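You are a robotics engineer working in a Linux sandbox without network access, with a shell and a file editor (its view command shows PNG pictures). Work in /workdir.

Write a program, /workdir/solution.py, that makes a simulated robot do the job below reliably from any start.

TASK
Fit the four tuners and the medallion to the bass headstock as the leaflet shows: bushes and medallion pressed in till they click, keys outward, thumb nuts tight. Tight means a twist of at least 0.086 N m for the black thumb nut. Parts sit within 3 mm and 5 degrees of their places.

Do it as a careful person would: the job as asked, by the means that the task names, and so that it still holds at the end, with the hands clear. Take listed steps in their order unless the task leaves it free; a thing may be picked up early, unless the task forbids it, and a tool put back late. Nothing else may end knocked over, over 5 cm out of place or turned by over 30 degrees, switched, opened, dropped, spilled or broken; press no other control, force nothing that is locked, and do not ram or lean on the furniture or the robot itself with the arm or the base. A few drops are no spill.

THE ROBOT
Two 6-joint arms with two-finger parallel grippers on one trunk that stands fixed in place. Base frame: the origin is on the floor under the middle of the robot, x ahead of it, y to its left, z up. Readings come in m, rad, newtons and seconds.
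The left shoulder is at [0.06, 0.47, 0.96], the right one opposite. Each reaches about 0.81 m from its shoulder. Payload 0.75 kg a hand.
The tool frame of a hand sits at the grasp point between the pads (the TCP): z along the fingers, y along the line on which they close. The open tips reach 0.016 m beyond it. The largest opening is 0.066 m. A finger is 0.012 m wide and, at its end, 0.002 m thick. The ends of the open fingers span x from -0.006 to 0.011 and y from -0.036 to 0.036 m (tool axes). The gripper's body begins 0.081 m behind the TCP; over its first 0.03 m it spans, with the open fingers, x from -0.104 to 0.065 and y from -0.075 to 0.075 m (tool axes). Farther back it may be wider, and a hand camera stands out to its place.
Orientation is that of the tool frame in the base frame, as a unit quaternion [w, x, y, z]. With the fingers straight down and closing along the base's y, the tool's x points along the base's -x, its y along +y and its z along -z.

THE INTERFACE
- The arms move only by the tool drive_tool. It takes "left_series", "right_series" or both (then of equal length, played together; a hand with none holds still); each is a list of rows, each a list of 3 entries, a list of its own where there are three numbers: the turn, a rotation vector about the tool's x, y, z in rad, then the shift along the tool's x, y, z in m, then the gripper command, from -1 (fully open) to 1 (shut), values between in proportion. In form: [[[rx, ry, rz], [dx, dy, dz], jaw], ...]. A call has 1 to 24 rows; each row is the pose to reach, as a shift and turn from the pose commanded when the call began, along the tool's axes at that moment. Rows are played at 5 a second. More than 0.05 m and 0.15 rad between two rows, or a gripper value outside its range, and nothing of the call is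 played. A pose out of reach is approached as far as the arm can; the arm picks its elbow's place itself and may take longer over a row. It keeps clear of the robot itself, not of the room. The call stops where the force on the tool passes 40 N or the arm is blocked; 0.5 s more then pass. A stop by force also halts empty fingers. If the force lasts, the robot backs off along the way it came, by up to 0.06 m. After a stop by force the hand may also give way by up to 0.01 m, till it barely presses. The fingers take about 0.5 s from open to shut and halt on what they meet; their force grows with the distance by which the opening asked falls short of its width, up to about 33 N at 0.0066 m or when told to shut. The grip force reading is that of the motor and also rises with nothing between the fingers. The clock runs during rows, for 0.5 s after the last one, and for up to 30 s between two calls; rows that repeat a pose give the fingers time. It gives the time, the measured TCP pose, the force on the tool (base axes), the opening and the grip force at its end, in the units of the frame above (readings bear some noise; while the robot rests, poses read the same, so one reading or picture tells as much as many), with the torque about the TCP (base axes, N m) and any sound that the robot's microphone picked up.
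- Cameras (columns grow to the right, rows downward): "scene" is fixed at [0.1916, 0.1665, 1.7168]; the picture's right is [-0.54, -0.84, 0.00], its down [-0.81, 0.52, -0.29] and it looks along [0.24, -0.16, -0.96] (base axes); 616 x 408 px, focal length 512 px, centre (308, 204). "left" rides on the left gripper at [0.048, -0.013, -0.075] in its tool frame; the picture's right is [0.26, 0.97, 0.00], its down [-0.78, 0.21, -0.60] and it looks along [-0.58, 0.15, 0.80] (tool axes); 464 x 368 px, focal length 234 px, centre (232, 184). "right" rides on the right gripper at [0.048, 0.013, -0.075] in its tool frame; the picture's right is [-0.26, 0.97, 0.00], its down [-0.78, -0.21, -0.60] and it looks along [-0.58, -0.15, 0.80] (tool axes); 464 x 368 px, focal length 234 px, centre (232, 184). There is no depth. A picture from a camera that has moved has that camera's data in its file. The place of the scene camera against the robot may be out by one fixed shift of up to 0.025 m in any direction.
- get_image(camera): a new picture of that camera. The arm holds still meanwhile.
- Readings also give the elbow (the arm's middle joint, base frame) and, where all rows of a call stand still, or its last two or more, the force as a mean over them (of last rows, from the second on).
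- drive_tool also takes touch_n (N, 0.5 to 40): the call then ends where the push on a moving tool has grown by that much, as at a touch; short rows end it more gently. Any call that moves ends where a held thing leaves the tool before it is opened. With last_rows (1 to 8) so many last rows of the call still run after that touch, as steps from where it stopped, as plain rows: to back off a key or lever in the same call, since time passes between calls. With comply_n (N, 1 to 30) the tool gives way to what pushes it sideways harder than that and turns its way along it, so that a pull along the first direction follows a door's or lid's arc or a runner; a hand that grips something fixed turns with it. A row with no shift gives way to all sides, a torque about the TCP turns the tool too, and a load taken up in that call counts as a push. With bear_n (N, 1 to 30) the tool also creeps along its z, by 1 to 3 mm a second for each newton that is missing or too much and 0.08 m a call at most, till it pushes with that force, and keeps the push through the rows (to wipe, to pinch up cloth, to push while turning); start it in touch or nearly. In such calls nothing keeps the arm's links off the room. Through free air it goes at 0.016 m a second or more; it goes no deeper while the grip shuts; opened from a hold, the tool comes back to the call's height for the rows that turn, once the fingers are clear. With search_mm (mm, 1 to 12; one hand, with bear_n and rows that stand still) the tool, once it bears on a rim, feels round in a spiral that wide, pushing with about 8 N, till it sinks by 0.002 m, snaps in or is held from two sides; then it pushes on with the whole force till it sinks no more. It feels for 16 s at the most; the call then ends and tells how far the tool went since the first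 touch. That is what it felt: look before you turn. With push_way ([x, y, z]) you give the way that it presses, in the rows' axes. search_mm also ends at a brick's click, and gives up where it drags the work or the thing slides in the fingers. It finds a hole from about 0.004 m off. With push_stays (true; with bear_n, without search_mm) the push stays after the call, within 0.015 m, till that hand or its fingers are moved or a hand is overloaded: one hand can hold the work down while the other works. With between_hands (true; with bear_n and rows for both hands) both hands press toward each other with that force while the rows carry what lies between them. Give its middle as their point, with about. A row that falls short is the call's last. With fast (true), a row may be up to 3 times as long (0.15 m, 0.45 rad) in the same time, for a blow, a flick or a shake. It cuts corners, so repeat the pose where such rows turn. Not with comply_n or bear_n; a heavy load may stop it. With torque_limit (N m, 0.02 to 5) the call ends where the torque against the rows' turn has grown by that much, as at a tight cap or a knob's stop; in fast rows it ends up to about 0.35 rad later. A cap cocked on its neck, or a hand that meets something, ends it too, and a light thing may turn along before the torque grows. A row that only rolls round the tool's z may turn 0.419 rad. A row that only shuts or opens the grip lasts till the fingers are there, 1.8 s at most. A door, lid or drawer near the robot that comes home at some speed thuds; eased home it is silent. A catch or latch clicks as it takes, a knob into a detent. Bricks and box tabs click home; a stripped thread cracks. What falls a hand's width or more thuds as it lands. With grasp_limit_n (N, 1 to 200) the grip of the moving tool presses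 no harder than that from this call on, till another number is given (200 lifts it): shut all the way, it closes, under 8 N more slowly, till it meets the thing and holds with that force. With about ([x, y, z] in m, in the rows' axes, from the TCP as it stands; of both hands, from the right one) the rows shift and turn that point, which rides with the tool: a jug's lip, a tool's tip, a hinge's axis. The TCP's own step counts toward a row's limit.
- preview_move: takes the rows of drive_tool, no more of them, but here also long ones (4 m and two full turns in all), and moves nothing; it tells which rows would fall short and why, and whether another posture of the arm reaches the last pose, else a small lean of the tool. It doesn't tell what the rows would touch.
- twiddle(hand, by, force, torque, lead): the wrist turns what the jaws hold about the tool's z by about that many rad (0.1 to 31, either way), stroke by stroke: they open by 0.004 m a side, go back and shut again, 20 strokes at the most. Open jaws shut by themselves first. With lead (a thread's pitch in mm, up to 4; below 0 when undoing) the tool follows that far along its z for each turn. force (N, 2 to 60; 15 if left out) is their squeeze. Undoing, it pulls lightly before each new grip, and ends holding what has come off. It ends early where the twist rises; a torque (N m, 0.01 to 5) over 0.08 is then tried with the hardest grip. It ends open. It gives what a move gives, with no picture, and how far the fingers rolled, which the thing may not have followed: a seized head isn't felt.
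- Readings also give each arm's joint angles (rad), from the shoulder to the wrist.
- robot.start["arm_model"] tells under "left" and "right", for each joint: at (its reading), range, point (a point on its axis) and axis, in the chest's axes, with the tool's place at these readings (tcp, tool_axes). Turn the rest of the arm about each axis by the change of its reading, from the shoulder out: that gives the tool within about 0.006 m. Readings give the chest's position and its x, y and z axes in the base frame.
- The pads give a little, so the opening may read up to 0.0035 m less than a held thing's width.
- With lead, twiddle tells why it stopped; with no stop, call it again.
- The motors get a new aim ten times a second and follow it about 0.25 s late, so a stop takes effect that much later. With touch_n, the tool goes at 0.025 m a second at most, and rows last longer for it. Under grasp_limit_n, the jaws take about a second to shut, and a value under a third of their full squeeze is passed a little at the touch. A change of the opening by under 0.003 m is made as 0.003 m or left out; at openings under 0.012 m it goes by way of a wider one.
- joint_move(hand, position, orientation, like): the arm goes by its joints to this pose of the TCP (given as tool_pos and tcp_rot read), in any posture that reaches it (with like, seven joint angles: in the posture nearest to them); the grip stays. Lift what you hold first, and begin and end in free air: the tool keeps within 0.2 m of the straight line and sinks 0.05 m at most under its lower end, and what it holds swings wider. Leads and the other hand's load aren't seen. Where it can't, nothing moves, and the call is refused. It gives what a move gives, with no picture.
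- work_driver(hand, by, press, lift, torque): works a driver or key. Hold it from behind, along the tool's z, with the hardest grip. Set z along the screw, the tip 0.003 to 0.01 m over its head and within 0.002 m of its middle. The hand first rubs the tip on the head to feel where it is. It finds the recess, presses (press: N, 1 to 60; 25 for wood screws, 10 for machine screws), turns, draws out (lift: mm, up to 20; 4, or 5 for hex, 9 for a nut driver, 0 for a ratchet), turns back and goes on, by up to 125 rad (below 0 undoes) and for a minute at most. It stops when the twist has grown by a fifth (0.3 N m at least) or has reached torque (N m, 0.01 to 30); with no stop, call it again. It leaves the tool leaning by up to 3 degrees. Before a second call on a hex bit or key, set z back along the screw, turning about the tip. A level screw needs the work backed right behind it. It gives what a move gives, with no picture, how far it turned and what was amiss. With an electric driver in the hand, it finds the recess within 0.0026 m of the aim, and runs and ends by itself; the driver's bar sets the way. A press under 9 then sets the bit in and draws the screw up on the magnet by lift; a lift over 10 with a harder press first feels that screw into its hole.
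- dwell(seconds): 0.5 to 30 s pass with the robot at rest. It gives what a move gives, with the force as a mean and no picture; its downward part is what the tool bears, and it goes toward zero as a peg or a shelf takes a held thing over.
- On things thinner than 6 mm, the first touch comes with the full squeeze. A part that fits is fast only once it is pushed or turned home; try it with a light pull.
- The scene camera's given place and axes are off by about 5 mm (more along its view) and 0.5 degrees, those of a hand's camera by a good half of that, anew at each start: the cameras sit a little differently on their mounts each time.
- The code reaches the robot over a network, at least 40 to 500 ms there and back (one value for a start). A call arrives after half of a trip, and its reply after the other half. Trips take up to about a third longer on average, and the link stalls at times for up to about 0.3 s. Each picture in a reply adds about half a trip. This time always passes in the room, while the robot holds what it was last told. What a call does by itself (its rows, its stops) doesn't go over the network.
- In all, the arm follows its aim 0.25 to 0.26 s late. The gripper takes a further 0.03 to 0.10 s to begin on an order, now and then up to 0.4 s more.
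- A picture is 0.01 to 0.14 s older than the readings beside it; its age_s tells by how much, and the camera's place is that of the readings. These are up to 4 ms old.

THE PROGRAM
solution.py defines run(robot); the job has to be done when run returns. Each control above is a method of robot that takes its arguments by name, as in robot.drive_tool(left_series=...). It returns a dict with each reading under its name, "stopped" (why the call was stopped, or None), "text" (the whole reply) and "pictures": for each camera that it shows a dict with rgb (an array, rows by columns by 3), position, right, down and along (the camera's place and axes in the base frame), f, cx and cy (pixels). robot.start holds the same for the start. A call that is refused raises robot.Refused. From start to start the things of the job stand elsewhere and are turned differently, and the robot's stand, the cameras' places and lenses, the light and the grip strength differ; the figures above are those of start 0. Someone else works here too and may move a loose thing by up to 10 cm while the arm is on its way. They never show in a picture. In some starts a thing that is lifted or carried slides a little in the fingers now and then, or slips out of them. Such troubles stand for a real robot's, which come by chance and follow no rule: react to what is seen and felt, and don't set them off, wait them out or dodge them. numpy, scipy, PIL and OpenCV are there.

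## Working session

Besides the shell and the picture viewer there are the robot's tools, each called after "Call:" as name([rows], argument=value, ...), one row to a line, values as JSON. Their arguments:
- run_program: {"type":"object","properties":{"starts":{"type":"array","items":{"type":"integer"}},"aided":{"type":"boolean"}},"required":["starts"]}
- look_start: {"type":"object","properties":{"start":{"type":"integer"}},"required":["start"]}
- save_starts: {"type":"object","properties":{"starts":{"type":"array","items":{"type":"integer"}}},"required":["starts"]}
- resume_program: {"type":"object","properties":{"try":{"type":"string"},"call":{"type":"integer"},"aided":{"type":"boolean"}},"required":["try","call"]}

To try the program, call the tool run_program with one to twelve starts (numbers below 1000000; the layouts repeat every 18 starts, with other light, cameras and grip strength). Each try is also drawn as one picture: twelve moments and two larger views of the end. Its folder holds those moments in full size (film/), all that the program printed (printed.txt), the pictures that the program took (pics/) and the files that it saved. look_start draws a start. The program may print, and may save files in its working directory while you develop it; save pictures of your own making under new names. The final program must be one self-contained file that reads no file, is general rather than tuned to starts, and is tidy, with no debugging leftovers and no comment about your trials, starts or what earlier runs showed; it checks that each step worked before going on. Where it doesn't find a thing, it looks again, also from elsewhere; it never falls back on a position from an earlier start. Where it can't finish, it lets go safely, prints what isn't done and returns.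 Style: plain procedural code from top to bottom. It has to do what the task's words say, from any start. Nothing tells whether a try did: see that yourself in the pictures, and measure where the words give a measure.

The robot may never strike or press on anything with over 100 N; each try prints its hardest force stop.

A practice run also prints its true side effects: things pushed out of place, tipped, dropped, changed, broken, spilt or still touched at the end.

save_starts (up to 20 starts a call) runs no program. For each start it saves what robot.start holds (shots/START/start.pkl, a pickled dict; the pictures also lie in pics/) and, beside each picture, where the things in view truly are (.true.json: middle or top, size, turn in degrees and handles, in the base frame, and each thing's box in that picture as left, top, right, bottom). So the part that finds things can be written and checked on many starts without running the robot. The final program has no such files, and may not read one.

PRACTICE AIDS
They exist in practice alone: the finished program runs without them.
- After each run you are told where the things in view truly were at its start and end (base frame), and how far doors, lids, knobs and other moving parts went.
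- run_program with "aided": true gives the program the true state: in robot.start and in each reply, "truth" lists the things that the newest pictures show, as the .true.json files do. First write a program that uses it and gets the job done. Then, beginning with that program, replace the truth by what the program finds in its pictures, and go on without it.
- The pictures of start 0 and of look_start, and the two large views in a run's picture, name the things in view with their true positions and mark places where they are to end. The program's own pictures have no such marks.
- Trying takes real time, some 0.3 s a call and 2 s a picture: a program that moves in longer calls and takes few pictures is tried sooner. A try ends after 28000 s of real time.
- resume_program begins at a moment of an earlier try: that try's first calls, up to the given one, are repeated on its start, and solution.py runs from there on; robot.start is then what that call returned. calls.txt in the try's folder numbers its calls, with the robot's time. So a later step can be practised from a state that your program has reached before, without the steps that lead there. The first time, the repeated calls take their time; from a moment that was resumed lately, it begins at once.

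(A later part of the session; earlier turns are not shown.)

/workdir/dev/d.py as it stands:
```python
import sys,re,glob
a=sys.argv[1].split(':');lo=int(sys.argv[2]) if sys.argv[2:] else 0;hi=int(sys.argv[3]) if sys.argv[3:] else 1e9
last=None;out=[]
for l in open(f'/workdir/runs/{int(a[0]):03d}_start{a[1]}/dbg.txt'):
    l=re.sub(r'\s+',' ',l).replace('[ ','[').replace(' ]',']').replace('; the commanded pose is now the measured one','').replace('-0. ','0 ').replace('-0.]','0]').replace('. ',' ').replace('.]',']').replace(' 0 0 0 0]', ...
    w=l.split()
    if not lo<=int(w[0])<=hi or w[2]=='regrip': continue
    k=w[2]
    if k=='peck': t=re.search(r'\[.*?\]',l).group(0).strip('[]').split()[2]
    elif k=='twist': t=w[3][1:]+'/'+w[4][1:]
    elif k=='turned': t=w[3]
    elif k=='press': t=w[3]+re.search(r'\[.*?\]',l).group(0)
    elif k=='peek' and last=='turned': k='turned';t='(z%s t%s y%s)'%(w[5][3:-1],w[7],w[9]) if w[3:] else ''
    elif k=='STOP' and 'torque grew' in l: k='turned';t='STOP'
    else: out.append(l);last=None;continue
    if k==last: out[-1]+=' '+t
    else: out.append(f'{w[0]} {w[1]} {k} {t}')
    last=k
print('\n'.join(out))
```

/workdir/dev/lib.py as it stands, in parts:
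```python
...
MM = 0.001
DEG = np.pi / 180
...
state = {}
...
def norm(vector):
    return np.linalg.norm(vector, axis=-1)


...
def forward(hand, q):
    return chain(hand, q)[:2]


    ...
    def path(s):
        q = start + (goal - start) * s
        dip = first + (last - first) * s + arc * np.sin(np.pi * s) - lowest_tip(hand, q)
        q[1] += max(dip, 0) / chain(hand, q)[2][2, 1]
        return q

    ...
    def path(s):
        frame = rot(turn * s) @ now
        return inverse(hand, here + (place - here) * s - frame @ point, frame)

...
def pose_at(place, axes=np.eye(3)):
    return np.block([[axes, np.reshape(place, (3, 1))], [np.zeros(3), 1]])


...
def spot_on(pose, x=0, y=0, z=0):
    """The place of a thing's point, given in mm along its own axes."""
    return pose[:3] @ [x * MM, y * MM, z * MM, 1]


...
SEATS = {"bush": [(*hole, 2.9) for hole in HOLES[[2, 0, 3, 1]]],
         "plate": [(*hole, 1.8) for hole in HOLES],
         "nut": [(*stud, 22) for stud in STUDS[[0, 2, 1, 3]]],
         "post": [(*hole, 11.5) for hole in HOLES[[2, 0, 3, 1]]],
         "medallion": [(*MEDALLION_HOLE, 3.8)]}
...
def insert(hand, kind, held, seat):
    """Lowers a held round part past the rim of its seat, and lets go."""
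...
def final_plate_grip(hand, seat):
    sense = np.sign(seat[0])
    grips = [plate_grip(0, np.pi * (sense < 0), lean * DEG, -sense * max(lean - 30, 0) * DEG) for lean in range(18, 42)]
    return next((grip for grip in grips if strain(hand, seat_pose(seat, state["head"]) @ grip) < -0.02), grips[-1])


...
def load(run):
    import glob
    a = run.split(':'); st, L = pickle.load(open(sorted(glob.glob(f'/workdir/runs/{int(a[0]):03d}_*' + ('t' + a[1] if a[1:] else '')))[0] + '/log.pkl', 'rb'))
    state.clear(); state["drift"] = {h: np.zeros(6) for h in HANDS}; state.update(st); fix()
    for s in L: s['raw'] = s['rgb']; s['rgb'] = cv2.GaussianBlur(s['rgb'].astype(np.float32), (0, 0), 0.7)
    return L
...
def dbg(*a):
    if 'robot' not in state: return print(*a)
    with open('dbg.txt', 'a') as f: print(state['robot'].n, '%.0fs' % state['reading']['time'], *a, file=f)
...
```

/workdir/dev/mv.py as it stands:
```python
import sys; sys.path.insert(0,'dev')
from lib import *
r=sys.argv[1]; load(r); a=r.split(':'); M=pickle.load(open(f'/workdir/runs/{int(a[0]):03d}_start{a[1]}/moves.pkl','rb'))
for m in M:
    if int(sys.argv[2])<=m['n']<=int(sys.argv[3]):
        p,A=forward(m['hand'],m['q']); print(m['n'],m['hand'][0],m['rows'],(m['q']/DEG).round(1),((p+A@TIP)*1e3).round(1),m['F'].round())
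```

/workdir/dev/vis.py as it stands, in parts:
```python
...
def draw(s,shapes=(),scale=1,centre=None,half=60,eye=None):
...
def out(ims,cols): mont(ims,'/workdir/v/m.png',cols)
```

```bash
cd /workdir; awk '$1>=975 && $1<=1100' runs/063_start34/dbg.txt | grep -E "regrip|turned" | cut -c1-100; echo; awk '$1>=1218 && $1<=1295' runs/063_start39/dbg.txt | grep -E "regrip|turned" | cut -c1-100; grep -c "held thing left" runs/0{4,5,6}*/dbg.txt | grep -v ":0" | tr '\n' ' '
```

```text
978 1436s regrip lean 20 [-0.4 -0.4 -2.1] F [1 0 0] gap 0.0179
979 1439s turned 0.5 [-1.3  0.4 -2.7] F [3 0 0] gap 0.0171
985 1445s regrip lean 20 [-0.8 -0.6 -2.5] F [1 0 0] gap 0.0175
986 1447s turned 1.1 [-0.9  0.4 -2.5] F [3 0 1] gap 0.0175
994 1457s regrip lean 20 [-2.3 -0.7 -1.1] F [-8 -1 -1] gap 0.0175
995 1464s turned 4.1 [0.4 0.6 2.2] F [-3  0  1] gap 0.0175
1020 1496s regrip lean 20 [0.3 0.2 2.1] F [3 0 1] gap 0.0167
1021 1498s turned 0.5 [0.3 0.1 1.4] F [1 0 1] gap 0.0167
1027 1504s regrip lean 20 [0.8 0.1 1.8] F [ 3 -1 -1] gap 0.0171
1028 1507s turned 1.1 [ 0.4 -0.3  2.6] F [ 4 -1  3] gap 0.0167
1034 1514s regrip lean 20 [0.1 0.2 1.7] F [2 1 0] gap 0.0171
1035 1525s turned 4.1 [-0.6  0.1  3. ] F [-14   0   1] gap 0.0167
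1041 1535s regrip lean 20 [ 0.5 -0.1 -0.8] F [ 4 -1  0] gap 0.0179
1043 1545s turned 9.6 [ 0.6  0.1 -0.8] F [1 0 1] gap 0.0175
1049 1554s regrip lean 20 [ 0.3 -0.2  0.2] F [ 4  0 -1] gap 0.0175
1051 1566s turned 15.1 [-0.4 -0.2 -0.8] F [2 1 1] gap 0.0175
1057 1576s regrip lean 20 [0.3 0.  1.1] F [5 1 0] gap 0.0175
1061 1593s turned 20.6 [1.6 9.8 8.8] F [-8  0  1] gap 0.0
1068 1604s regrip lean 20 [ 1.2 -0.3  0.5] F [5 0 0] gap 0.0175
1070 1617s turned 26.1 [ 0.3  0.2 -0.1] F [4 2 2] gap 0.0175
1080 1632s regrip lean 20 [ 0.3 -0.2  0.9] F [-2  0  0] gap 0.0175
1084 1644s turned 31.5 [ 1.1 10.2  8.2] F [-6 -1 -1] gap 0.0
1094 1659s regrip lean 20 [-0.   0.2 -1. ] F [6 0 1] gap 0.0179
1097 1666s turned 33.8 [11.1  6.3  9.5] F [-3  1 -1] gap 0.0

1218 2090s turned 0.5 [-0.2 -0.1  0.3] F [-1  1  0] gap 0.0171
1223 2096s regrip lean 21 [0.8 0.4 0.6] F [-3  0  0] gap 0.0171
1224 2098s turned 1.1 [ 1.3 -0.5 -0.4] F [-3  0  0] gap 0.0171
1232 2110s regrip lean 21 [-0.4 -0.  -0.7] F [10  0  1] gap 0.0171
1233 2120s turned 4.1 [-0.8 -0.3 -0.7] F [-6  0  0] gap 0.0174
1239 2131s regrip lean 21 [-0.1 -0.3 -0. ] F [-1  0 -1] gap 0.0176
1241 2143s turned 9.6 [-0.2  0.3 -0.9] F [1 1 2] gap 0.0174
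1247 2154s regrip lean 21 [-0.7  0.2 -1.6] F [10  1  0] gap 0.0176
1249 2165s turned 15.1 [-0.9 -0.1  0.4] F [4 0 4] gap 0.0174
1256 2178s regrip lean 21 [ 1.  -0.6 -0.7] F [0 0 0] gap 0.0176
1258 2188s turned 20.6 [-0.   0.2 -2.3] F [5 0 1] gap 0.0176
1265 2201s regrip lean 21 [ 1.  -0.6 -0.7] F [0 0 0] gap 0.0176
1269 2216s turned 26.1 [7.3 8.9 8.4] F [11  0  0] gap 0.0
1277 2230s regrip lean 21 [-0.6  0.3 -1.3] F [1 0 1] gap 0.0176
1280 2237s turned 28.3 [ 5.1 10.1  9.6] F [-4  0 -1] gap 0.0
1286 2247s regrip lean 21 [ 0.3 -0.  -1.4] F [-2  0  1] gap 0.0176
1289 2254s turned 30.6 [ 7.7 10.5  9.2] F [12 -1  0] gap 0.0
runs/041_start1/dbg.txt:3 runs/046_start17/dbg.txt:1 runs/046_start18/dbg.txt:4 runs/046_start23/dbg.txt:1 runs/048_start26/dbg.txt:3 runs/048_start27/dbg.txt:2 runs/048_start29/dbg.txt:2 runs/051_start28/dbg.txt:11 runs/052_start23/dbg.txt:1 runs/053_start25/dbg.txt:6 runs/053_start28/dbg.txt:5 runs/055_start28/dbg.txt:1 runs/056_start28/dbg.txt:1 runs/063_start32/dbg.txt:2 runs/063_start33/dbg.txt:23 runs/063_start34/dbg.txt:2 runs/063_start39/dbg.txt:44 runs/063_start42/dbg.txt:2 
```

```bash
cd /workdir; cat > dev/ns.py <<'E'
import sys,re,glob,numpy as np,collections
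np.set_printoptions(precision=1,suppress=True)
R=collections.defaultdict(list)
for run in sys.argv[1:]:
  for d in sorted(glob.glob(f'/workdir/runs/{int(run):03d}_start*')):
    k=-1
    for l in open(d+'/dbg.txt'):
        if 'CHECKPOINT nut' in l: k+=1
        w=l.split()
        if len(w)>2 and w[2] in('regrip','turned'):
            v=np.array(re.search(r'\[(.*?)\]',l).group(1).split(),float); g=float(w[-1])*1e3
            if w[2]=='regrip': lean=float(w[4])
            R[(k,w[2])].append((*v,g,lean))
for k in sorted(R):
    a=np.array(R[k]); print(k,len(a),'med',np.median(a,0),'p5',np.percentile(a,5,0),'p95',np.percentile(a,95,0),'n>3mm',(np.linalg.norm(a[:,:3],axis=1)>3).sum())
E
python dev/ns.py 63; python dev/ns.py 55
```

```text
(0, 'regrip') 171 med [ 0.1  0.   0.2 17.   8. ] p5 [-1.2 -0.8 -2.3 16.6  8. ] p95 [ 1.1  0.8  2.6 17.3 11. ] n>3mm 12
(0, 'turned') 161 med [ 0.1  0.1  0.4 16.8  8. ] p5 [-2.9 -4.3 -2.1  0.   8. ] p95 [ 3.6 14.3  6.2 17.1 11. ] n>3mm 40
(1, 'regrip') 105 med [ 0.   0.1  0.2 17.   8. ] p5 [-1.1 -0.4 -1.8 16.6  8. ] p95 [ 1.   0.7  1.8 17.3  8. ] n>3mm 2
(1, 'turned') 93 med [ 0.   0.2  0.4 16.8  8. ] p5 [-0.7 -0.3 -1.7 16.6  8. ] p95 [ 0.8  0.7  2.  17.2  8. ] n>3mm 3
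(2, 'regrip') 177 med [ 0.1  0.1  0.2 17.4 21. ] p5 [-1.  -0.6 -1.7 16.7 18. ] p95 [ 1.2  0.8  3.1 17.9 23. ] n>3mm 13
(2, 'turned') 167 med [-0.2  0.3  0.5 17.1 21. ] p5 [-10.9 -12.   -5.5   0.   18.3] p95 [ 3.5 10.2  8.1 17.7 22.7] n>3mm 64
(3, 'regrip') 84 med [ 0.   0.2  0.1 17.5 17. ] p5 [-1.  -0.4 -2.1 16.6 15. ] p95 [ 1.1  1.   2.9 17.9 19. ] n>3mm 7
(3, 'turned') 74 med [ 0.   0.2  0.9 17.1 17. ] p5 [-0.8 -0.1 -1.4 16.7 15. ] p95 [ 1.1  0.7  4.  17.6 19. ] n>3mm 11
```

```bash
cd /workdir; grep CHECK runs/063_start38/dbg.txt | tr '\n' ' '; python dev/d.py 63:38 430 680 | cut -c1-200 | head -50
```

```text
53 86s CHECKPOINT survey 71 118s CHECKPOINT bush 186 244s CHECKPOINT bush 251 314s CHECKPOINT bush 331 400s CHECKPOINT bush 401 474s CHECKPOINT plate 448 544s CHECKPOINT plate 430 520s peck -2 -4.8
432 521s hold [0 0.1 -0.1 -0.1 -0.5 0] 0.85 tilt 0.4 gap 0.007 [0.578, 0.088, 0.8] tilt 2 yaw 90.0
433 522s peck 3.7 -0.8 -1.9 -2.7 -4.1
438 527s peek [0.578, 0.087, 0.791] tilt 2 yaw 90.0
448 544s head [0 0.3 0.1 0 0 0] 0.8
448 544s sight3 [-0.1 -0.4 0.1 0 0 0.2] 0.8
448 544s placed 0.8 [0.578, 0.087, 0.79] tilt 0 yaw 90.0
448 544s CHECKPOINT plate
455 554s sight3 [-0.1 -0.2 0.8 0 0 0.4] 0.91
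455 554s FETCH plate [-3.9 109.4 -41.8 0 0 143.5] 0.73
455 554s restage -1.74 [-72.4 200.4 -42.1 0 0 100.5]
460 566s sight1 [0.8 -0.3 0 0 0 0.1] 0.63
463 570s at [-0.6 0 0.1] F [0 0 -1] gap 0.0196
466 572s hold [2.2 0.2 1.6 -1.4 1.7 -0.3] 0.44 tilt 2.1 gap 0.0038 [0.509, 0.188, 0.751] tilt 1 yaw -126.0
471 581s peck 2.1 1.4 1.5 1.4
480 593s sight1 [-2.2 -1 0 0 0.1 0.5] 0.81
489 609s at [2.9 -0.6 5.8] F [-4 2 8] gap 0.0199
492 611s MISHAP the plate is not in the fingers
502 627s head [0.1 0.2 -0.1 0 0 0] 0.74
502 627s sight3 [0.1 -0.2 -1 0 0 -0.1] 0.4
502 627s placed 0.4 [0.578, 0.087, 0.79] tilt 0 yaw 90.0
506 640s SURVEY {'plate': [[66, 140], [-70, 199], [103, 283]]}
513 650s sight3 [-0.2 -0.7 0.9 0 0 0.9] 0.95
513 650s FETCH plate [-69.2 198.6 -41.7 0 0 103.6] -0.13
518 662s sight1 [-0.1 0.1 0 0 0 -0.4] 0.81
527 678s at [3.4 -0.1 6.9] F [-11 4 10] gap 0.0199
530 680s MISHAP the plate is not in the fingers
540 695s head [0.2 0.3 -0.1 0 0 0] 0.76
540 695s sight3 [0.1 -0.5 -2.1 0 0 0] 0.39
540 695s placed 0.39 [0.578, 0.087, 0.79] tilt 0 yaw 90.0
544 708s SURVEY {'plate': [[-67, 199], [66, 140], [104, 283]]}
551 717s sight3 [-0.5 -0.6 0.4 0 0 0.9] 0.95
551 717s FETCH plate [-66 198.5 -42 0 0 104.9] -0.1
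556 729s sight1 [0.3 -0.1 0 0 0 -0.4] 0.84
565 746s at [3.9 0 7.1] F [8 0 10] gap 0.0196
568 748s MISHAP the plate is not in the fingers
578 763s head [0.2 0.2 -0.1 0 0 0] 0.77
578 763s sight3 [-0.1 -0.2 -1.3 0 0 0.2] 0.39
578 763s placed 0.39 [0.578, 0.087, 0.79] tilt 0 yaw 90.0
582 775s SURVEY {'plate': [[66, 140], [-62, 199], [103, 283]]}
589 784s sight3 [-0.4 -0.6 0.4 0 0 0.9] 0.96
589 784s FETCH plate [-61.3 199 -42 0 0 107.9] -0.06
594 796s sight1 [-0.1 0 0 0 0.1 -0.2] 0.9
603 814s at [6 -0.6 14.1] F [-4 3 17] gap 0.0199
606 817s MISHAP the plate is not in the fingers
616 832s head [0 0.2 -0.1 0 0 0] 0.77
616 832s sight3 [0.2 -0.3 -1.3 0 0 0.8] 0.36
616 832s placed 0.36 [0.578, 0.087, 0.79] tilt 0 yaw 90.0
620 844s SURVEY {'plate': [[-62, 200], [66, 140], [104, 283]]}
627 853s sight3 [-0.6 -0.6 0.8 0 0 1] 0.95
```

```bash
cd /workdir; cat dev/vis.py | head -40; cat dev/ed.py
```

```text
from lib import *
from mont import mont
def draw(s,shapes=(),scale=1,centre=None,half=60,eye=None):
    eye=camera(s) if eye is None else eye
    im=s['raw'][...,::-1];o=np.zeros(2)
    if centre is not None:
        c=project(s,eye,np.array(centre)) if len(centre)==3 else np.array(centre);o=(c-half).round();im=cv2.warpAffine(im,np.array([[1,0,-o[0]],[0,1,-o[1]]],float),(2*half,2*half))
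    im=cv2.resize(im,None,fx=scale,fy=scale,interpolation=cv2.INTER_CUBIC if scale>1 else cv2.INTER_AREA)
    for k,sh in enumerate(shapes):
        for u in project(s,eye,sh[:,0] if sh.ndim==3 else sh):
            u=(u-o+0.5)*scale-0.5
            if abs(u).max()<5000: cv2.circle(im,(int(round(u[0])),int(round(u[1]))),1 if scale>1.9 else 0,[(0,255,0),(0,0,255),(255,0,255),(255,0,0)][k%4],-1)
    cv2.putText(im,f"{s['n']} {s['tag']}",(3,12),0,0.4,(0,255,0),1)
    return im
def out(ims,cols): mont(ims,'/workdir/v/m.png',cols)
def sub(f,*pairs):
    f='/workdir/src/'+f.replace('.py','')+'.py';s=open(f).read()
    for a,b in zip(pairs[::2],pairs[1::2]):
        assert a in s,(f,a)
        s=s.replace(a,b)
    open(f,'w').write(s)
def setdef(f,name,text):
    import re
    f='/workdir/src/'+f.replace('.py','')+'.py';s=open(f).read()
    m=re.search(r'^def '+name+r'\(.*?(?=^\S|\Z)',s,re.S|re.M);assert m,name
    body=m.group(0);tail=body[len(body.rstrip()):]
    s=s[:m.start()]+(text.strip('\n')+tail if text else '')+s[m.end():]
    open(f,'w').write(s)
```

```bash
cd /workdir; cat > /tmp/a.py <<'E'
import sys; sys.path.insert(0,'dev')
from vis import *
L=load('63:38')
S=[s for s in L if s['n'] in (480,492,506,518)]
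for s in S: print(s['n'],[(t['centre'],t['yaw']) for t in s['truth'] if 'plate' in t['name']])
out([draw(s) for s in S],2)
E
python /tmp/a.py; python dev/mv.py 63:38 478 492
```

```text
480 [([0.458, 0.286, 0.746], -169.0), ([0.578, 0.087, 0.79], 90.0), ([0.574, 0.203, 0.746], -89.0), ([0.614, 0.334, 0.746], -62.0)]
492 [([0.459, 0.285, 0.746], -167.0), ([0.578, 0.087, 0.79], 90.0), ([0.574, 0.203, 0.746], -89.0), ([0.614, 0.334, 0.746], -62.0)]
506 [([0.459, 0.285, 0.746], -167.0), ([0.578, 0.087, 0.79], 90.0), ([0.574, 0.203, 0.746], -89.0), ([0.614, 0.334, 0.746], -62.0)]
518 [([0.459, 0.285, 0.746], -167.0), ([0.578, 0.087, 0.79], 90.0), ([0.574, 0.203, 0.746], -89.0), ([0.614, 0.334, 0.746], -62.0)]
478 l 8 [-39.5  50.8  61.9  29.7  93.9  32.3] [482.8 261.8 823.3] [ 3. -2. -2.]
479 l 6 [-39.3  56.4  61.8  29.7  89.2  29.6] [484.  262.8 770.6] [-2.  2. -1.]
481 l 5 [-38.9  57.7  59.8  29.9  89.2  32.8] [490.9 262.9 766.3] [-20.  16.  19.]
482 l 7 [-38.3  57.9  59.3  28.7  88.8  35.5] [492.8 262.8 763.8] [-5.  7. 16.]
483 l 7 [-37.7  58.2  58.7  27.4  88.6  37.7] [494.  262.9 761.1] [-5.  7. 13.]
484 l 6 [-37.2  58.4  58.3  25.7  88.7  39. ] [492.3 262.  758.2] [-9.  8. 10.]
485 l 6 [-36.8  58.6  58.   24.5  88.8  39.8] [490.8 261.4 756.4] [-2.  4.  9.]
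486 l 5 [-36.6  58.7  57.7  24.   88.8  40.6] [491.1 261.3 755.5] [1. 1. 8.]
487 l 5 [-36.5  58.7  57.7  23.4  88.8  40.7] [489.9 261.1 754.3] [ 3. -1.  8.]
488 l 4 [-36.4  58.8  57.6  23.   89.   40.9] [489.3 260.9 753.8] [3. 0. 8.]
489 l 4 [-36.3  58.9  57.4  22.6  89.2  41.2] [488.8 260.6 753.6] [-3.  4.  8.]
490 l 1 [-36.6  58.7  57.4  23.   89.4  40.6] [488.4 259.4 756. ] [ 2. -2.  7.]
491 l 3 [-36.9  58.1  58.2  23.   89.5  40.2] [485.  259.  757.8] [ 7. -4. -2.]
```

View /workdir/v/m.png

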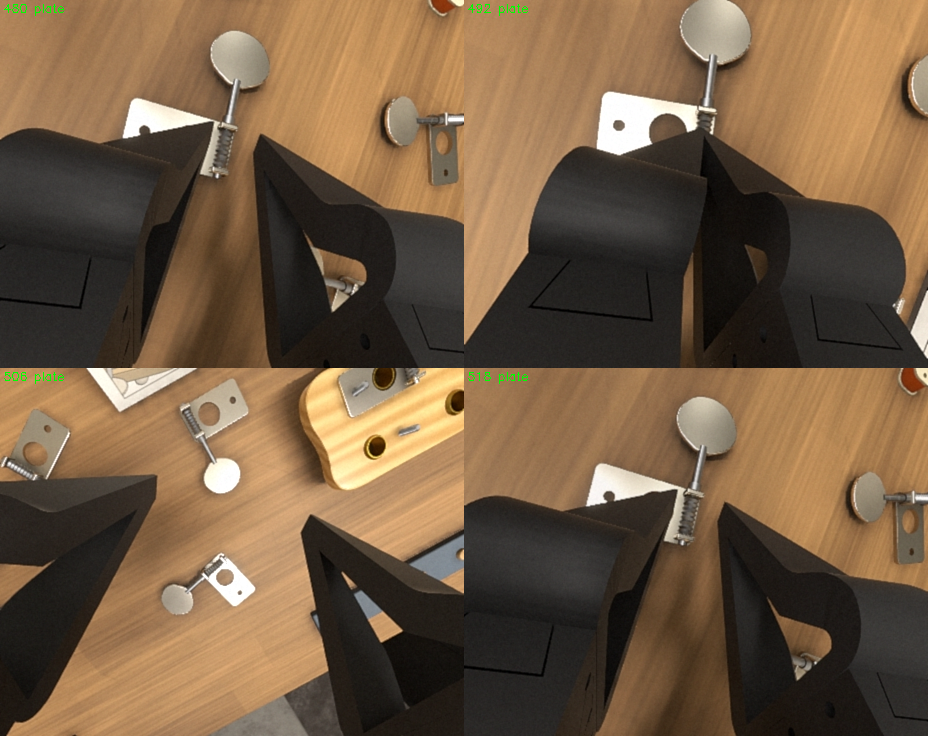

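```bash
cd /workdir; ls runs/063_start38/film | head -20; python - <<'E'
import cv2,glob,numpy as np
f=sorted(glob.glob('/workdir/runs/063_start38/film/*'))
ims=[cv2.imread(x) for x in f]; print([i.shape for i in ims][:3], ims[-1].shape)
E
```

```text
00_0s.png
01_48s.png
02_86s.png
03_140s.png
04_216s.png
05_297s.png
06_454s.png
07_599s.png
08_746s.png
09_919s.png
10_1076s.png
11_1327s.png
[(400, 640, 3), (400, 640, 3), (400, 640, 3)] (400, 640, 3)
```

```bash
cd /workdir; python - <<'E'
import cv2,glob,numpy as np
f=sorted(glob.glob('/workdir/runs/063_start38/film/*'))
cv2.imwrite('v/m.png',np.hstack([cv2.imread(f[8]),cv2.imread(f[7])]))
E
```

```text
(no output)
```

View /workdir/v/m.png

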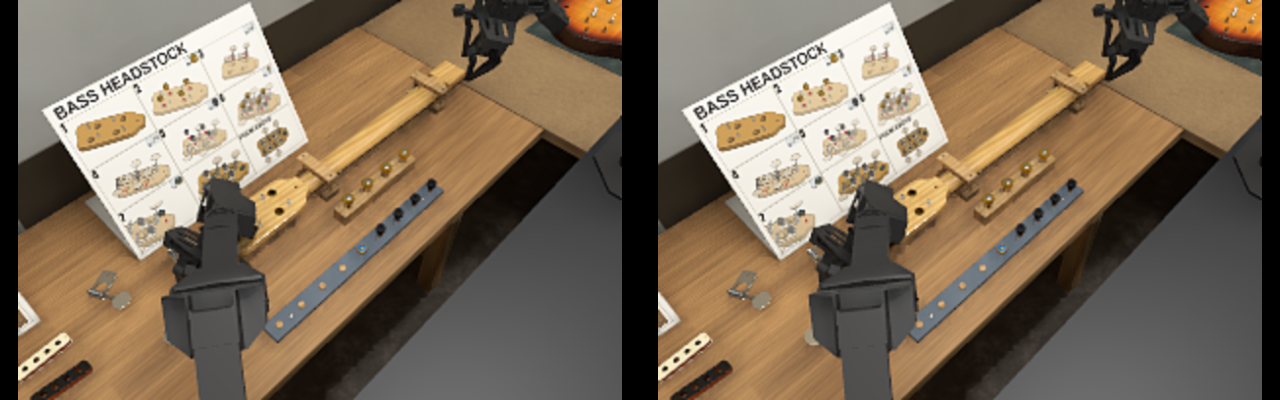

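```bash
cd /workdir; cat > /tmp/a.py <<'E'
import sys; sys.path.insert(0,'dev')
from lib import *
r='63:38';load(r); a=r.split(':'); M=pickle.load(open(f'/workdir/runs/{int(a[0]):03d}_start{a[1]}/moves.pkl','rb'))
Hi=np.linalg.inv(state['head'])
for m in M:
    if m['n'] in (479,481,482,483,484,486,489,520,523,527,596,599,603) or (m['n']>630 and m['F'][2]>10 and m['n']<720):
        T=Hi@pose_at(*forward(m['hand'],m['q'])); print(m['n'],[(spot_on(T,-104,y,-81)/MM).round() for y in (-30,0,30)],round(np.arccos(-T[2,2])/DEG),m['F'].round())
for s in SEATS['plate']:
    g=final_plate_grip('left',s); print(s,round(np.arccos(-g[2,2])/DEG),g[2,:3])
E
python /tmp/a.py
```

```text
479 [array([-60.,  56., -11.]), array([-31.,  61.,  -7.]), array([-2., 67., -2.])] 39 [-2.  2. -1.]
481 [array([-59.,  56., -15.]), array([-29.,  61., -11.]), array([ 0., 65., -7.])] 39 [-20.  16.  19.]
482 [array([-59.,  56., -13.]), array([-30.,  60., -11.]), array([-0., 64., -8.])] 38 [-5.  7. 16.]
483 [array([-60.,  57., -12.]), array([-30.,  61., -11.]), array([-0., 64., -9.])] 37 [-5.  7. 13.]
484 [array([-60.,  56., -12.]), array([-31.,  60., -11.]), array([ -1.,  64., -10.])] 35 [-9.  8. 10.]
486 [array([-61.,  56., -11.]), array([-31.,  60., -11.]), array([ -1.,  64., -11.])] 34 [1. 1. 8.]
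489 [array([-61.,  56., -10.]), array([-32.,  60., -11.]), array([ -2.,  64., -11.])] 33 [-3.  4.  8.]
520 [array([-50.,  57., -13.]), array([-21.,  62., -10.]), array([ 9., 68., -7.])] 37 [-3.  5. 15.]
523 [array([-52.,  56., -11.]), array([-22.,  61., -10.]), array([  7.,  67., -10.])] 35 [-7.  6. 10.]
527 [array([-52.,  56., -11.]), array([-23.,  61., -11.]), array([  7.,  67., -11.])] 34 [-8.  8. 10.]
596 [array([-31.,  56., -12.]), array([-2., 64., -8.]), array([27., 72., -4.])] 38 [-12.  10.  18.]
599 [array([-31.,  56., -11.]), array([-3., 64., -8.]), array([26., 71., -5.])] 37 [-15.  13.  19.]
603 [array([-33.,  55.,  -9.]), array([-4., 63., -8.]), array([25., 71., -6.])] 36 [-2.  4. 17.]
633 [array([-30.,  57., -12.]), array([-1., 65., -8.]), array([27., 73., -4.])] 39 [-17.  13.  21.]
634 [array([-30.,  57., -11.]), array([-2., 65., -8.]), array([27., 73., -4.])] 38 [-9.  8. 19.]
(np.int64(21), np.int64(25), 1.8) 24 [ 0.41  0.   -0.91]
(np.int64(21), np.int64(-45), 1.8) 40 [ 0.62  0.16 -0.77]
(np.int64(-21), np.int64(45), 1.8) 18 [ 0.31  0.   -0.95]
(np.int64(-21), np.int64(-25), 1.8) 18 [ 0.31  0.   -0.95]
```

```bash
cd /workdir; cat > dev/hump.py <<'E'
import sys,glob; sys.path.insert(0,'dev')
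from lib import *
for d in sorted(glob.glob(f'/workdir/runs/{int(sys.argv[1]):03d}_start*')):
    M=pickle.load(open(d+'/moves.pkl','rb')); best={}
    for m in M:
        p=spot_on(pose_at(*forward(m['hand'],m['q'])),-104,0,-95)
        zone='head' if abs(p[0]-0.533)<0.1 and p[1]<0.175 else 'strip' if p[0]>0.33 and p[0]<0.44 and p[1]<0.05 else 'else'
        if zone not in best or p[2]<best[zone][0][2]: best[zone]=(p,m['n'],m['tag'])
    print(d[-7:],' | '.join(f"{z} {(p*1e3).round().astype(int)} {n} {t}" for z,(p,n,t) in sorted(best.items())))
E
python dev/hump.py 63
```

```text
start30 else [549 440 775] 667 plate | head [466 173 821] 1115 nut | strip [334 -16 784] 1103 nut
start31 else [552 329 765] 606 plate | head [ 478 -103  823] 960 nut | strip [395  20 799] 1280 post
start32 else [571 250 771] 1096 plate | head [486 175 818] 1226 plate | strip [338 -14 780] 1536 nut
start33 else [606 286 768] 408 plate | head [481 148 833] 291 bush | strip [404  -5 817] 462 plate
start34 else [543 444 770] 506 plate | head [ 476 -101  817] 956 nut | strip [392  21 800] 1340 post
start35 else [558 207 763] 1003 plate | head [476 175 817] 1357 nut | strip [342 -15 779] 1345 nut
start37 else [595 370 774] 681 plate | head [ 484 -109  833] 1639 post | strip [343 -11 785] 1113 nut
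start38 else [319 169 800] 343 bush | head [510 111 786] 481 plate | strip [342 -71 830] 52 
start39 else [615 381 768] 658 plate | head [472 170 817] 1135 nut | strip [338 -17 779] 1123 nut
start40 else [604 423 771] 562 plate | head [471 169 816] 995 nut | strip [333 -18 781] 986 nut
start41 else [561 330 763] 406 plate | head [ 484 -107  820] 894 nut | strip [398  16 787] 1224 post
start42 else [620 377 771] 379 plate | head [477 167 819] 793 nut | strip [339 -18 783] 776 nut
```

```bash
cd /workdir; grep CHECK runs/063_start33/dbg.txt | tr '\n' ' '; python dev/d.py 63:33 395 800 | grep -vE " head | sight1 " | cut -c1-170 | head -90
```

```text
53 87s CHECKPOINT survey 71 119s CHECKPOINT bush 126 177s CHECKPOINT bush 202 257s CHECKPOINT bush 258 315s CHECKPOINT bush 322 382s CHECKPOINT plate 376 470s CHECKPOINT plate 471 615s CHECKPOINT plate 515 681s CHECKPOINT plate 612 836s CHECKPOINT nut 396 504s peck 1.4 0.6
408 522s at [0.1 0 0.2] F [-1 -1 0] gap 0.0198
411 524s hold [1.8 -2.4 -0.9 1.3 -0.8 -2.9] 0.91 tilt 1.5 gap 0.008 [0.428, 0.307, 0.752] tilt 1 yaw -104.0
414 528s STOP stopped in row 4 (left hand): the held thing left the tool
414 528s MISHAP stopped in row 4 (left hand): the held thing left the tool
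422 538s sight3 [0.4 -0.1 -2.1 0 0 0.8] 0.33
422 538s placed 0.33 [0.578, 0.087, 0.79] tilt 0 yaw 91.0
426 551s SURVEY {'plate': [[-64, 24], [3, 134], [-76, 239]]}
433 560s sight3 [-0.7 -0.9 0.9 0 0 0.3] 0.97
433 560s FETCH plate [-75.2 239.4 -41.8 0 0 168.2] -0.08
439 573s at [0.5 0.8 0.3] F [-1 0 -1] gap 0.0198
442 575s hold [1.7 -2.4 0.1 0.7 0.4 -4.9] 0.93 tilt 0.9 gap 0.0083 [0.434, 0.312, 0.753] tilt 1 yaw -107.0
447 584s hold [0.2 0.1 -0.9 -0.8 -0.5 0] 0.86 tilt 0.5 gap 0.0086 [0.578, 0.02, 0.808] tilt 2 yaw 90.0
449 586s hold [0.1 0.1 -0.3 -0.2 -0.1 -0.1] 0.89 tilt 0.2 gap 0.0086 [0.579, 0.019, 0.812] tilt 1 yaw 90.0
450 588s peck 5 2.7 0.7 -0.5 -4.7
455 592s hold [0 -0.2 0 -0.7 0.4 0] 0.82 tilt 2.0 gap 0.0083 [0.578, 0.019, 0.801] tilt 3 yaw 91.0
456 594s peck 3.4 0.7 -2.3 -2.4 -3.1
461 599s peek [0.578, 0.018, 0.792] tilt 3 yaw 90.0
471 615s sight3 [-0.1 -0.1 0.8 0 0 0.5] 0.86
471 615s placed 0.86 [0.578, 0.018, 0.79] tilt 0 yaw 90.0
471 615s CHECKPOINT plate
478 627s sight3 [-0.1 -0.8 0.7 0 0 0.3] 0.95
478 627s FETCH plate [3.2 135.2 -41.8 0 0 -173.8] -0.38
487 647s at [0.3 -0.2 0.4] F [4 0 0] gap 0.0198
490 649s hold [0.2 0.2 0.1 0.9 1.3 0.7] 0.97 tilt 1.5 gap 0.0067 [0.511, 0.196, 0.75] tilt 0 yaw -84.0
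494 654s hold [0.1 0.4 -0.9 -0.1 -0.5 -0.4] 0.91 tilt 0.5 gap 0.0067 [0.488, 0.108, 0.81] tilt 2 yaw -90.0
496 655s hold [-0.3 -0.2 -0.6 -1.2 2.8 0] 0.86 tilt 3.0 gap 0.0067 [0.489, 0.109, 0.805] tilt 4 yaw -90.0
497 657s peck -1.1 -3.5 -4.9
500 659s hold [0 0.1 -0.1 0.3 0.3 0.2] 0.83 tilt 3.0 gap 0.0067 [0.487, 0.108, 0.799] tilt 4 yaw -90.0
501 661s peck 2.3 -0.4 -2 -3.2
505 664s peek [0.488, 0.108, 0.791] tilt 3 yaw -90.0
515 681s sight3 [-0.9 -0.1 0.7 0 0 0.2] 0.84
515 681s placed 0.84 [0.488, 0.108, 0.79] tilt 0 yaw -90.0
515 681s CHECKPOINT plate
522 692s sight3 [-0.3 -0.4 -0.1 0 0 0] 0.93
522 692s FETCH plate [-63.7 24.8 -42.3 0 0 179.8] -0.46
522 692s restage -1.99 [-81.8 246 -41.6 0 0 -160.7]
530 712s STOP stopped in row 6 (left hand): the force on the tool passed its limit at 48 N (the readings are from after the stop)
530 712s MISHAP stopped in row 6 (left hand): the force on the tool passed its limit at 48 N (the readings are from after the stop)
539 728s sight3 [-0.2 0 0.1 0 0 0.4] 0.33
539 728s placed 0.33 [0.489, 0.109, 0.79] tilt 0 yaw -90.0
541 734s SURVEY {'plate': [[-64, 24]]}
548 743s sight3 [-0.1 -0.4 0.4 0 0 0.3] 0.94
548 743s FETCH plate [-63.7 24.7 -42 0 0 179.9] -0.46
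548 743s restage -1.99 [-81.8 246 -41.6 0 0 -160.7]
561 770s at [-0.5 -1.1 -0.4] F [1 -1 -1] gap 0.0202
564 773s hold [-0.5 -0.9 0.1 0.9 -0.2 2.4] 0.94 tilt 0.6 gap 0.0038 [0.445, 0.089, 0.75] tilt 0 yaw -88.0
569 782s peck 5.1 4.7 4 3.3 2.4 2.4 2.3 2.1
576 791s NOTE tilted [-2.93 2.73 -1.42]
586 803s at [0.2 0.3 0] F [-4 1 -1] gap 0.0198
589 805s hold [0.5 -0.1 0.4 0.9 1.3 -1] 0.97 tilt 1.6 gap 0.0067 [0.428, 0.304, 0.752] tilt 0 yaw -74.0
593 811s hold [0.2 0.4 -1.1 0.1 -0.4 -0.1] 0.87 tilt 0.3 gap 0.0067 [0.489, 0.041, 0.814] tilt 1 yaw -90.0
595 812s hold [0 0 -0.7 1.3 -0.8 0.1] 0.91 tilt 1.5 gap 0.0067 [0.49, 0.042, 0.807] tilt 1 yaw -90.0
596 814s peck -0.7 -0.2 -4
599 817s hold [0 0.5 0.3 1.7 -0.1 -0.2] 0.91 tilt 4.0 gap 0.0067 [0.488, 0.04, 0.802] tilt 3 yaw -91.0
600 818s peck -0.1 -3.7
602 819s peek [0.488, 0.04, 0.793] tilt 3 yaw -90.0
612 836s sight3 [-0.1 0.3 0 0 0 -0.4] 0.87
612 836s placed 0.87 [0.488, 0.039, 0.79] tilt 0 yaw -91.0
612 836s CHECKPOINT nut
619 847s sight3 [-0.3 1.3 -1.7 0 0 0] 0.69
619 847s FETCH nut left lean 18
629 859s at [-0.4 -0.2 -0.6] F [11 0 -2] gap 0.0339
631 860s hold [-0.3 -0.1] 0.75 tilt 0.0 gap 0.0166 [0.361, -0.07, 0.767] tilt 0 yaw -90.0
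632 863s held [0 -0.6 60.8] F [9 1 -2] gap 0.0166
635 867s hold [-0.4 0.2] 0.36 tilt 0.1 gap 0.0166 [0.552, 0.111, 0.811] tilt 0 yaw -65.0
636 868s peck 3.1 1.4 1.4 0.6 0.8 0.2 -3.2 -3.2 -4.8
645 878s hold [0.3 0.1 0 0 0 0.3] 0.48 tilt 0.8 gap 0.0166 [0.554, 0.111, 0.802] tilt 1 yaw -65.0
645 878s askew 0.6
654 887s sight3 [0 0.1 5.8 0 0 0] 0.75
654 887s placed 0.75 [0.554, 0.111, 0.801] tilt 0 yaw -65.0
666 902s turned STOP 0.4 (z01 t0 y-81.0) 0.9 (z01 t0 y-113.0) 3.9 (z01 t0 y72.0) 9.4 (z t0 y130.0) 14.9 (z99 t0 y165.0) 20.4 (z99 t0 y-159.0) 25.9 (z98 t0 y-123.0) 31.4 (
734 1045s STOP stopped in row 10 (left hand): the force on the tool passed its limit at 88 N (the readings are from after the stop)
737 1048s STOP stopped in row 5 (left hand): the force on the tool passed its limit at 40 N (the readings are from after the stop)
737 1048s MISHAP stopped in row 5 (left hand): the force on the tool passed its limit at 40 N (the readings are from after the stop)
745 1058s sight3 [0.1 0.1 1.8 0 0 0] 0.7
745 1058s placed 0.7 [0.554, 0.111, 0.797] tilt 0 yaw -87.0
755 1072s turned 0.5 (z97 t0 y-123.0) 1.1 (z97 t0 y-159.0) 4.1 (z97 t0 y23.0)
787 1138s STOP stopped in row 18 (left hand): the held thing left the tool
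787 1138s turned 9.5 (z96 t0 y-74.0)
796 1153s STOP stopped in row 12 (left hand): the held thing left the tool
796 1153s turned 10.9 (z96 t0 y-75.0)
```

```bash
cd /workdir; awk '$1>=700 && $1<=740' runs/063_start33/dbg.txt | cut -c1-110 | tail -14; python dev/mv.py 63:33 724 738;  python dev/mv.py 63:33 523 531; sed -n 728,735p runs/063_start33/calls.txt | tr '\n' ';'
```

```text
700 971s peek truth [0.554, 0.111, 0.799] tilt 0 yaw 165.0
710 987s regrip lean 8 [-0.2 -0.1 -0.5] F [-2  0  0] gap 0.017
712 996s turned 20.4 [ 0.1 -0.3  0.4] F [2 0 2] gap 0.017
713 996s peek truth [0.554, 0.111, 0.799] tilt 0 yaw -159.0
720 1008s regrip lean 8 [ 0.9 -0.3  0.1] F [3 0 0] gap 0.0173
722 1019s turned 25.9 [0.9 0.  0.3] F [11 -1  4] gap 0.017
723 1019s peek truth [0.554, 0.111, 0.798] tilt 0 yaw -123.0
727 1027s regrip lean 8 [-0.  -0.1 -0.1] F [10  0  0] gap 0.017
729 1040s turned 31.4 [ 0.4 -0.1 -0.8] F [2 1 0] gap 0.017
730 1040s peek truth [0.554, 0.111, 0.797] tilt 0 yaw -87.0
734 1045s STOP stopped in row 10 (left hand): the force on the tool passed its limit at 88 N (the readings are
737 1048s STOP stopped in row 5 (left hand): the force on the tool passed its limit at 40 N (the readings are 
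737 1048s MISHAP stopped in row 5 (left hand): the force on the tool passed its limit at 40 N (the readings ar
724 l 1 [-35.4  57.5  43.6  -0.8  71.  157.6] [558.2 114.1 800.6] [-1. -0. -0.]
725 l 1 [ -35.4   57.5   43.4   -0.9   71.3 -157.1] [556.6 112.  801.7] [ 3. -3.  1.]
726 l 3 [ -35.4   57.    44.8    0.1   70.1 -157.6] [557.5 114.7 799.3] [ 4. -4. -1.]
727 l 1 [ -35.5   56.9   44.9    0.1   70.  -157.6] [557.2 114.4 799.4] [ 8. -6.  0.]
729 l 42 [-35.5  57.   44.9  -0.5  69.9 157.2] [557.6 114.2 798.8] [ 3. -0.  0.]
731 l 1 [-35.5  57.1  45.2  -0.5  69.8 157.5] [556.7 114.9 796.7] [10. -7. -1.]
734 l 1 [-33.9  56.5  46.2  -0.2  74.1  -4.2] [544.2 143.  794.7] [ 0.  0. -1.]
737 l 22 [-33.7  56.6  45.9  -1.   76.5 -12.1] [536.8 146.4 794.6] [ 0.  0. -1.]
738 l 4 [-33.7  55.   44.7  -1.   79.2 -12.3] [536.9 146.  817.3] [10. -7. -1.]
523 l 3 [ -36.4   27.1  101.3  -16.6   28.8 -147.9] [455.5 140.  820.4] [-1. -0. -1.]
525 l 43 [-43.3  42.9  67.5  -0.   69.7 136. ] [447.6 107.4 818.6] [-2.  2. -2.]
526 l 6 [-43.4  46.6  69.1   0.   64.1 135.3] [448.7 106.3 777.2] [-5.  4. 14.]
530 l 7 [-43.5  46.4  69.1  -0.   63.9 134.4] [448.5 104.2 778.8] [ 0.  0. -1.]
531 l 5 [-43.6  42.7  68.    0.1  68.6 134.3] [448.1 104.8 818.8] [ 0. -0. -1.]
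728 1035.0 s drive_tool;729 1039.7 s drive_tool;730 1039.8 s get_image;731 1040.8 s drive_tool;732 1043.3 s drive_tool;733 1044.1 s joint_move;734 1045.0 s joint_move;735 1046.4 s drive_tool;
```

```bash
cd /workdir; grep CHECK runs/063_start32/dbg.txt | head -7 | tr '\n' ' '; grep HEARD runs/063_start32/dbg.txt | tr '\n' ' '; echo; python dev/d.py 63:32 225 870 | grep -E "press|peek|over|placed|MISHAP|askew" | sed -E 's/ F \[.*//' | cut -c1-170 | head -64
```

```text
53 90s CHECKPOINT survey 71 123s CHECKPOINT bush 262 342s CHECKPOINT bush 341 434s CHECKPOINT bush 951 1147s CHECKPOINT bush 1006 1207s CHECKPOINT plate 1062 1308s CHECKPOINT plate 258 339s HEARD snap 336 430s HEARD snap 1001 1204s HEARD snap 2071 2939s HEARD snap 
225 299s over [0.9 0.5 0.1]
235 312s over [-0.6 1.7 -2.1]
245 323s over [0.9 0.4 -0.1]
254 335s over [0.6 0 -0.1]
255 336s press 5[0 -0.1 -0.4] 8[0.1 0 -0.7] 11[-0.1 -0.2 -1]
258 339s press 14[-0.3 -0.2 -1.5]
259 339s peek [0.512, 0.108, 0.78] tilt 0 yaw -45.0
262 342s peek [0.512, 0.108, 0.78] tilt 0 yaw -45.0
287 372s askew 0.2
296 380s placed 0.85 [0.554, 0.088, 0.781] tilt 0 yaw -90.0
310 397s over [0.6 0.9 2]
322 413s over [-0.9 0.5 0.3]
334 428s over [0.3 -0.3 -0.2]
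335 429s press 5[-0.7 -0.1 -0.4]
336 430s press 8[-0.3 0 -1.6]
337 430s peek [0.554, 0.088, 0.78] tilt 0 yaw -78.0
341 434s peek [0.554, 0.088, 0.78] tilt 0 yaw -78.0
371 470s askew 1.5
380 478s placed 0.82 [0.512, 0.038, 0.781] tilt 0 yaw -80.0
397 499s over [0 -0.4 0.4]
398 500s press 5[-0.5 -0.4 -1]
399 500s peek [0.512, 0.038, 0.781] tilt 3 yaw -85.0
412 516s over [0.7 -0.5 0]
426 534s over [-1 -1.7 -2.2]
432 541s over [-1.5 -0.3 1.7]
446 560s over [-0.6 0.1 0.7]
447 560s press 5[0.5 -0.4 -0.7] 8[0.6 -0.4 -1.1]
449 562s peek [0.512, 0.038, 0.781] tilt 1 yaw -96.0
457 571s over [1 0.5 -1]
470 588s over [-0.2 0.9 -1.2]
480 601s over [0 0.4 4.1]
481 602s press 5[-2.2 0 -4.2]
482 602s peek [0.512, 0.038, 0.781] tilt 2 yaw -89.0
485 605s peek [0.512, 0.038, 0.781] tilt 0 yaw -89.0
492 611s placed 0.82 [0.512, 0.038, 0.781] tilt 0 yaw -89.0
504 626s over [-0.3 -0.1 1.2]
505 627s press 5[0.9 -0.2 -1]
506 627s peek [0.512, 0.038, 0.781] tilt 0 yaw -89.0
522 647s over [-0.3 -0.8 -2.2]
535 664s over [-0.3 -0.8 -2]
542 673s over [0.3 -0.3 0.2]
543 674s press 5[-0.3 -0.5 -0.8] 8[0.2 -0.8 -1.3]
545 675s peek [0.512, 0.038, 0.781] tilt 4 yaw -88.0
552 683s over [-0.1 -0.4 0.4]
553 684s press 5[0.3 -0.4 -0.7] 8[0.9 -0.1 -1.5]
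555 685s peek [0.512, 0.038, 0.781] tilt 4 yaw -100.0
558 688s peek [0.512, 0.038, 0.781] tilt 0 yaw -101.0
565 694s placed 0.82 [0.512, 0.038, 0.781] tilt 0 yaw -101.0
578 709s over [0.4 -0.1 0.4]
579 710s press 5[-0.1 -0.2 -0.5] 8[0.1 -0.2 -0.7] 11[0.1 -0.3 -1] 14[0.4 -0.6 -1.4]
583 714s peek [0.512, 0.038, 0.781] tilt 2 yaw -103.0
597 731s over [0.5 1.5 -2.2]
613 751s over [0.1 1.8 -2.9]
621 761s over [-0.1 0 -0.4]
622 762s press 5[0 -0.1 -0.4] 8[0.1 0 -0.7] 11[0.3 0 -0.8] 14[0.1 -0.3 -0.8] 17[0.3 -0.1 -0.9] 20[0.5 0 -1] 23[0.4 0 -1.3] 26[0.4 -0.2 -1.2]
630 770s peek [0.512, 0.038, 0.78] tilt 0 yaw -103.0
642 784s over [0.2 0 -0.1]
643 785s press 5[0 -0.1 -0.5] 8[0 -0.3 -0.7] 11[0.2 -0.3 -0.9] 14[0 -0.4 -0.9] 17[0 -0.4 -1.1] 20[0.3 -0.5 -1.4] 23[0.5 -0.4 -1.6]
650 792s peek [0.512, 0.038, 0.78] tilt 0 yaw -102.0
653 795s peek [0.512, 0.038, 0.78] tilt 0 yaw -102.0
660 801s placed 0.82 [0.512, 0.038, 0.78] tilt 0 yaw -102.0
677 821s over [0.8 0.1 -0.7]
685 832s over [0 0.8 -0.8]
700 851s over [-0.3 -0.7 -0.8]
```

```bash
cd /workdir; cat > dev/pr2.py <<'E'
import sys,glob,re
for run in sys.argv[1:]:
  for d in sorted(glob.glob(f'/workdir/runs/{int(run):03d}_start*')):
    out=[];cur=None
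    for l in open(d+'/dbg.txt'):
        w=l.split()
        if len(w)<3: continue
        if w[2]=='CHECKPOINT':
            cur=[] if w[3] in('bush','medallion') else None
            if cur is not None: out.append(cur)
        elif cur is None: continue
        elif w[2]=='placed': cur.append('/')
        elif w[2]=='press':
            if w[3]=='5': cur.append('5')
            else: cur[-1 if cur[-1] not in '!^' else -2]=w[3]
        elif w[2]=='HEARD': cur.append('!' if 'snap' in l else '^')
    print(d.split('/')[-1],' || '.join(' '.join(c) for c in out))
E
python dev/pr2.py 63 59
```

```text
063_start30 / 8 ! || / 11 8 / 14 ! || / 11 11 / 8 11 ! || / 5 5 ! 5 || / 17 !
063_start31 / 8 14 ! || / 8 14 ! || / ! 5 || / 8 ! || / 8 !
063_start32 / 11 5 14 / 14 14 ! || / 8 ! || / 5 8 5 / 5 8 8 / 14 26 23 / 26 23 5 / 26 / 26 11 26 || / 8 ! || / 8 !
063_start33 / 8 ! || / 8 5 11 ! || / 14 ! || / 11 !
063_start34 / 17 ! || / 5 5 11 ! || / 11 ! || / ! 20 || / 8 !
063_start35 / 11 ! || / 8 11 ! || / 11 ! || / 11 ! || / 11 !
063_start37 / 5 / 8 ! || / 5 5 5 / 11 ! || / 5 8 / 23 ! || / 14 20 ! || / 14 !
063_start38 / 5 11 17 ! || / 14 ! || / 11 ! || / 14 !
063_start39 / 5 / 5 8 ! || / 11 / 17 ! || / 8 ! || / 11 !
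063_start40 / 17 ! || / 17 ! || / 14 5 11 / 8 23 ! || / 11 ! || / 14 !
063_start41 / 11 ! || / 11 ! || / 14 ! || / 8 ! || / 14 !
063_start42 / 8 ! || / 11 ! || / 11 ! || / 11 !
059_start1 / 8 17 ! || / 5 8 8 ! || / 20 ! || / 11 !
059_start10 / 11 ! || / 17 ! || / 5 5 20 / 14 ! || / ! 5
059_start16 / 11 ! || / 20 ! || / 14 ! || / 8 !
059_start24 / 8 ! || / 5 11 ! || / 11 ! || / 17 !
059_start25 / 14 ! || / 11 ! || / 8 ! || / 11 !
059_start28 / 5 14 ! || / 8 ! || / 8 5 14 ! || / 17 !
```

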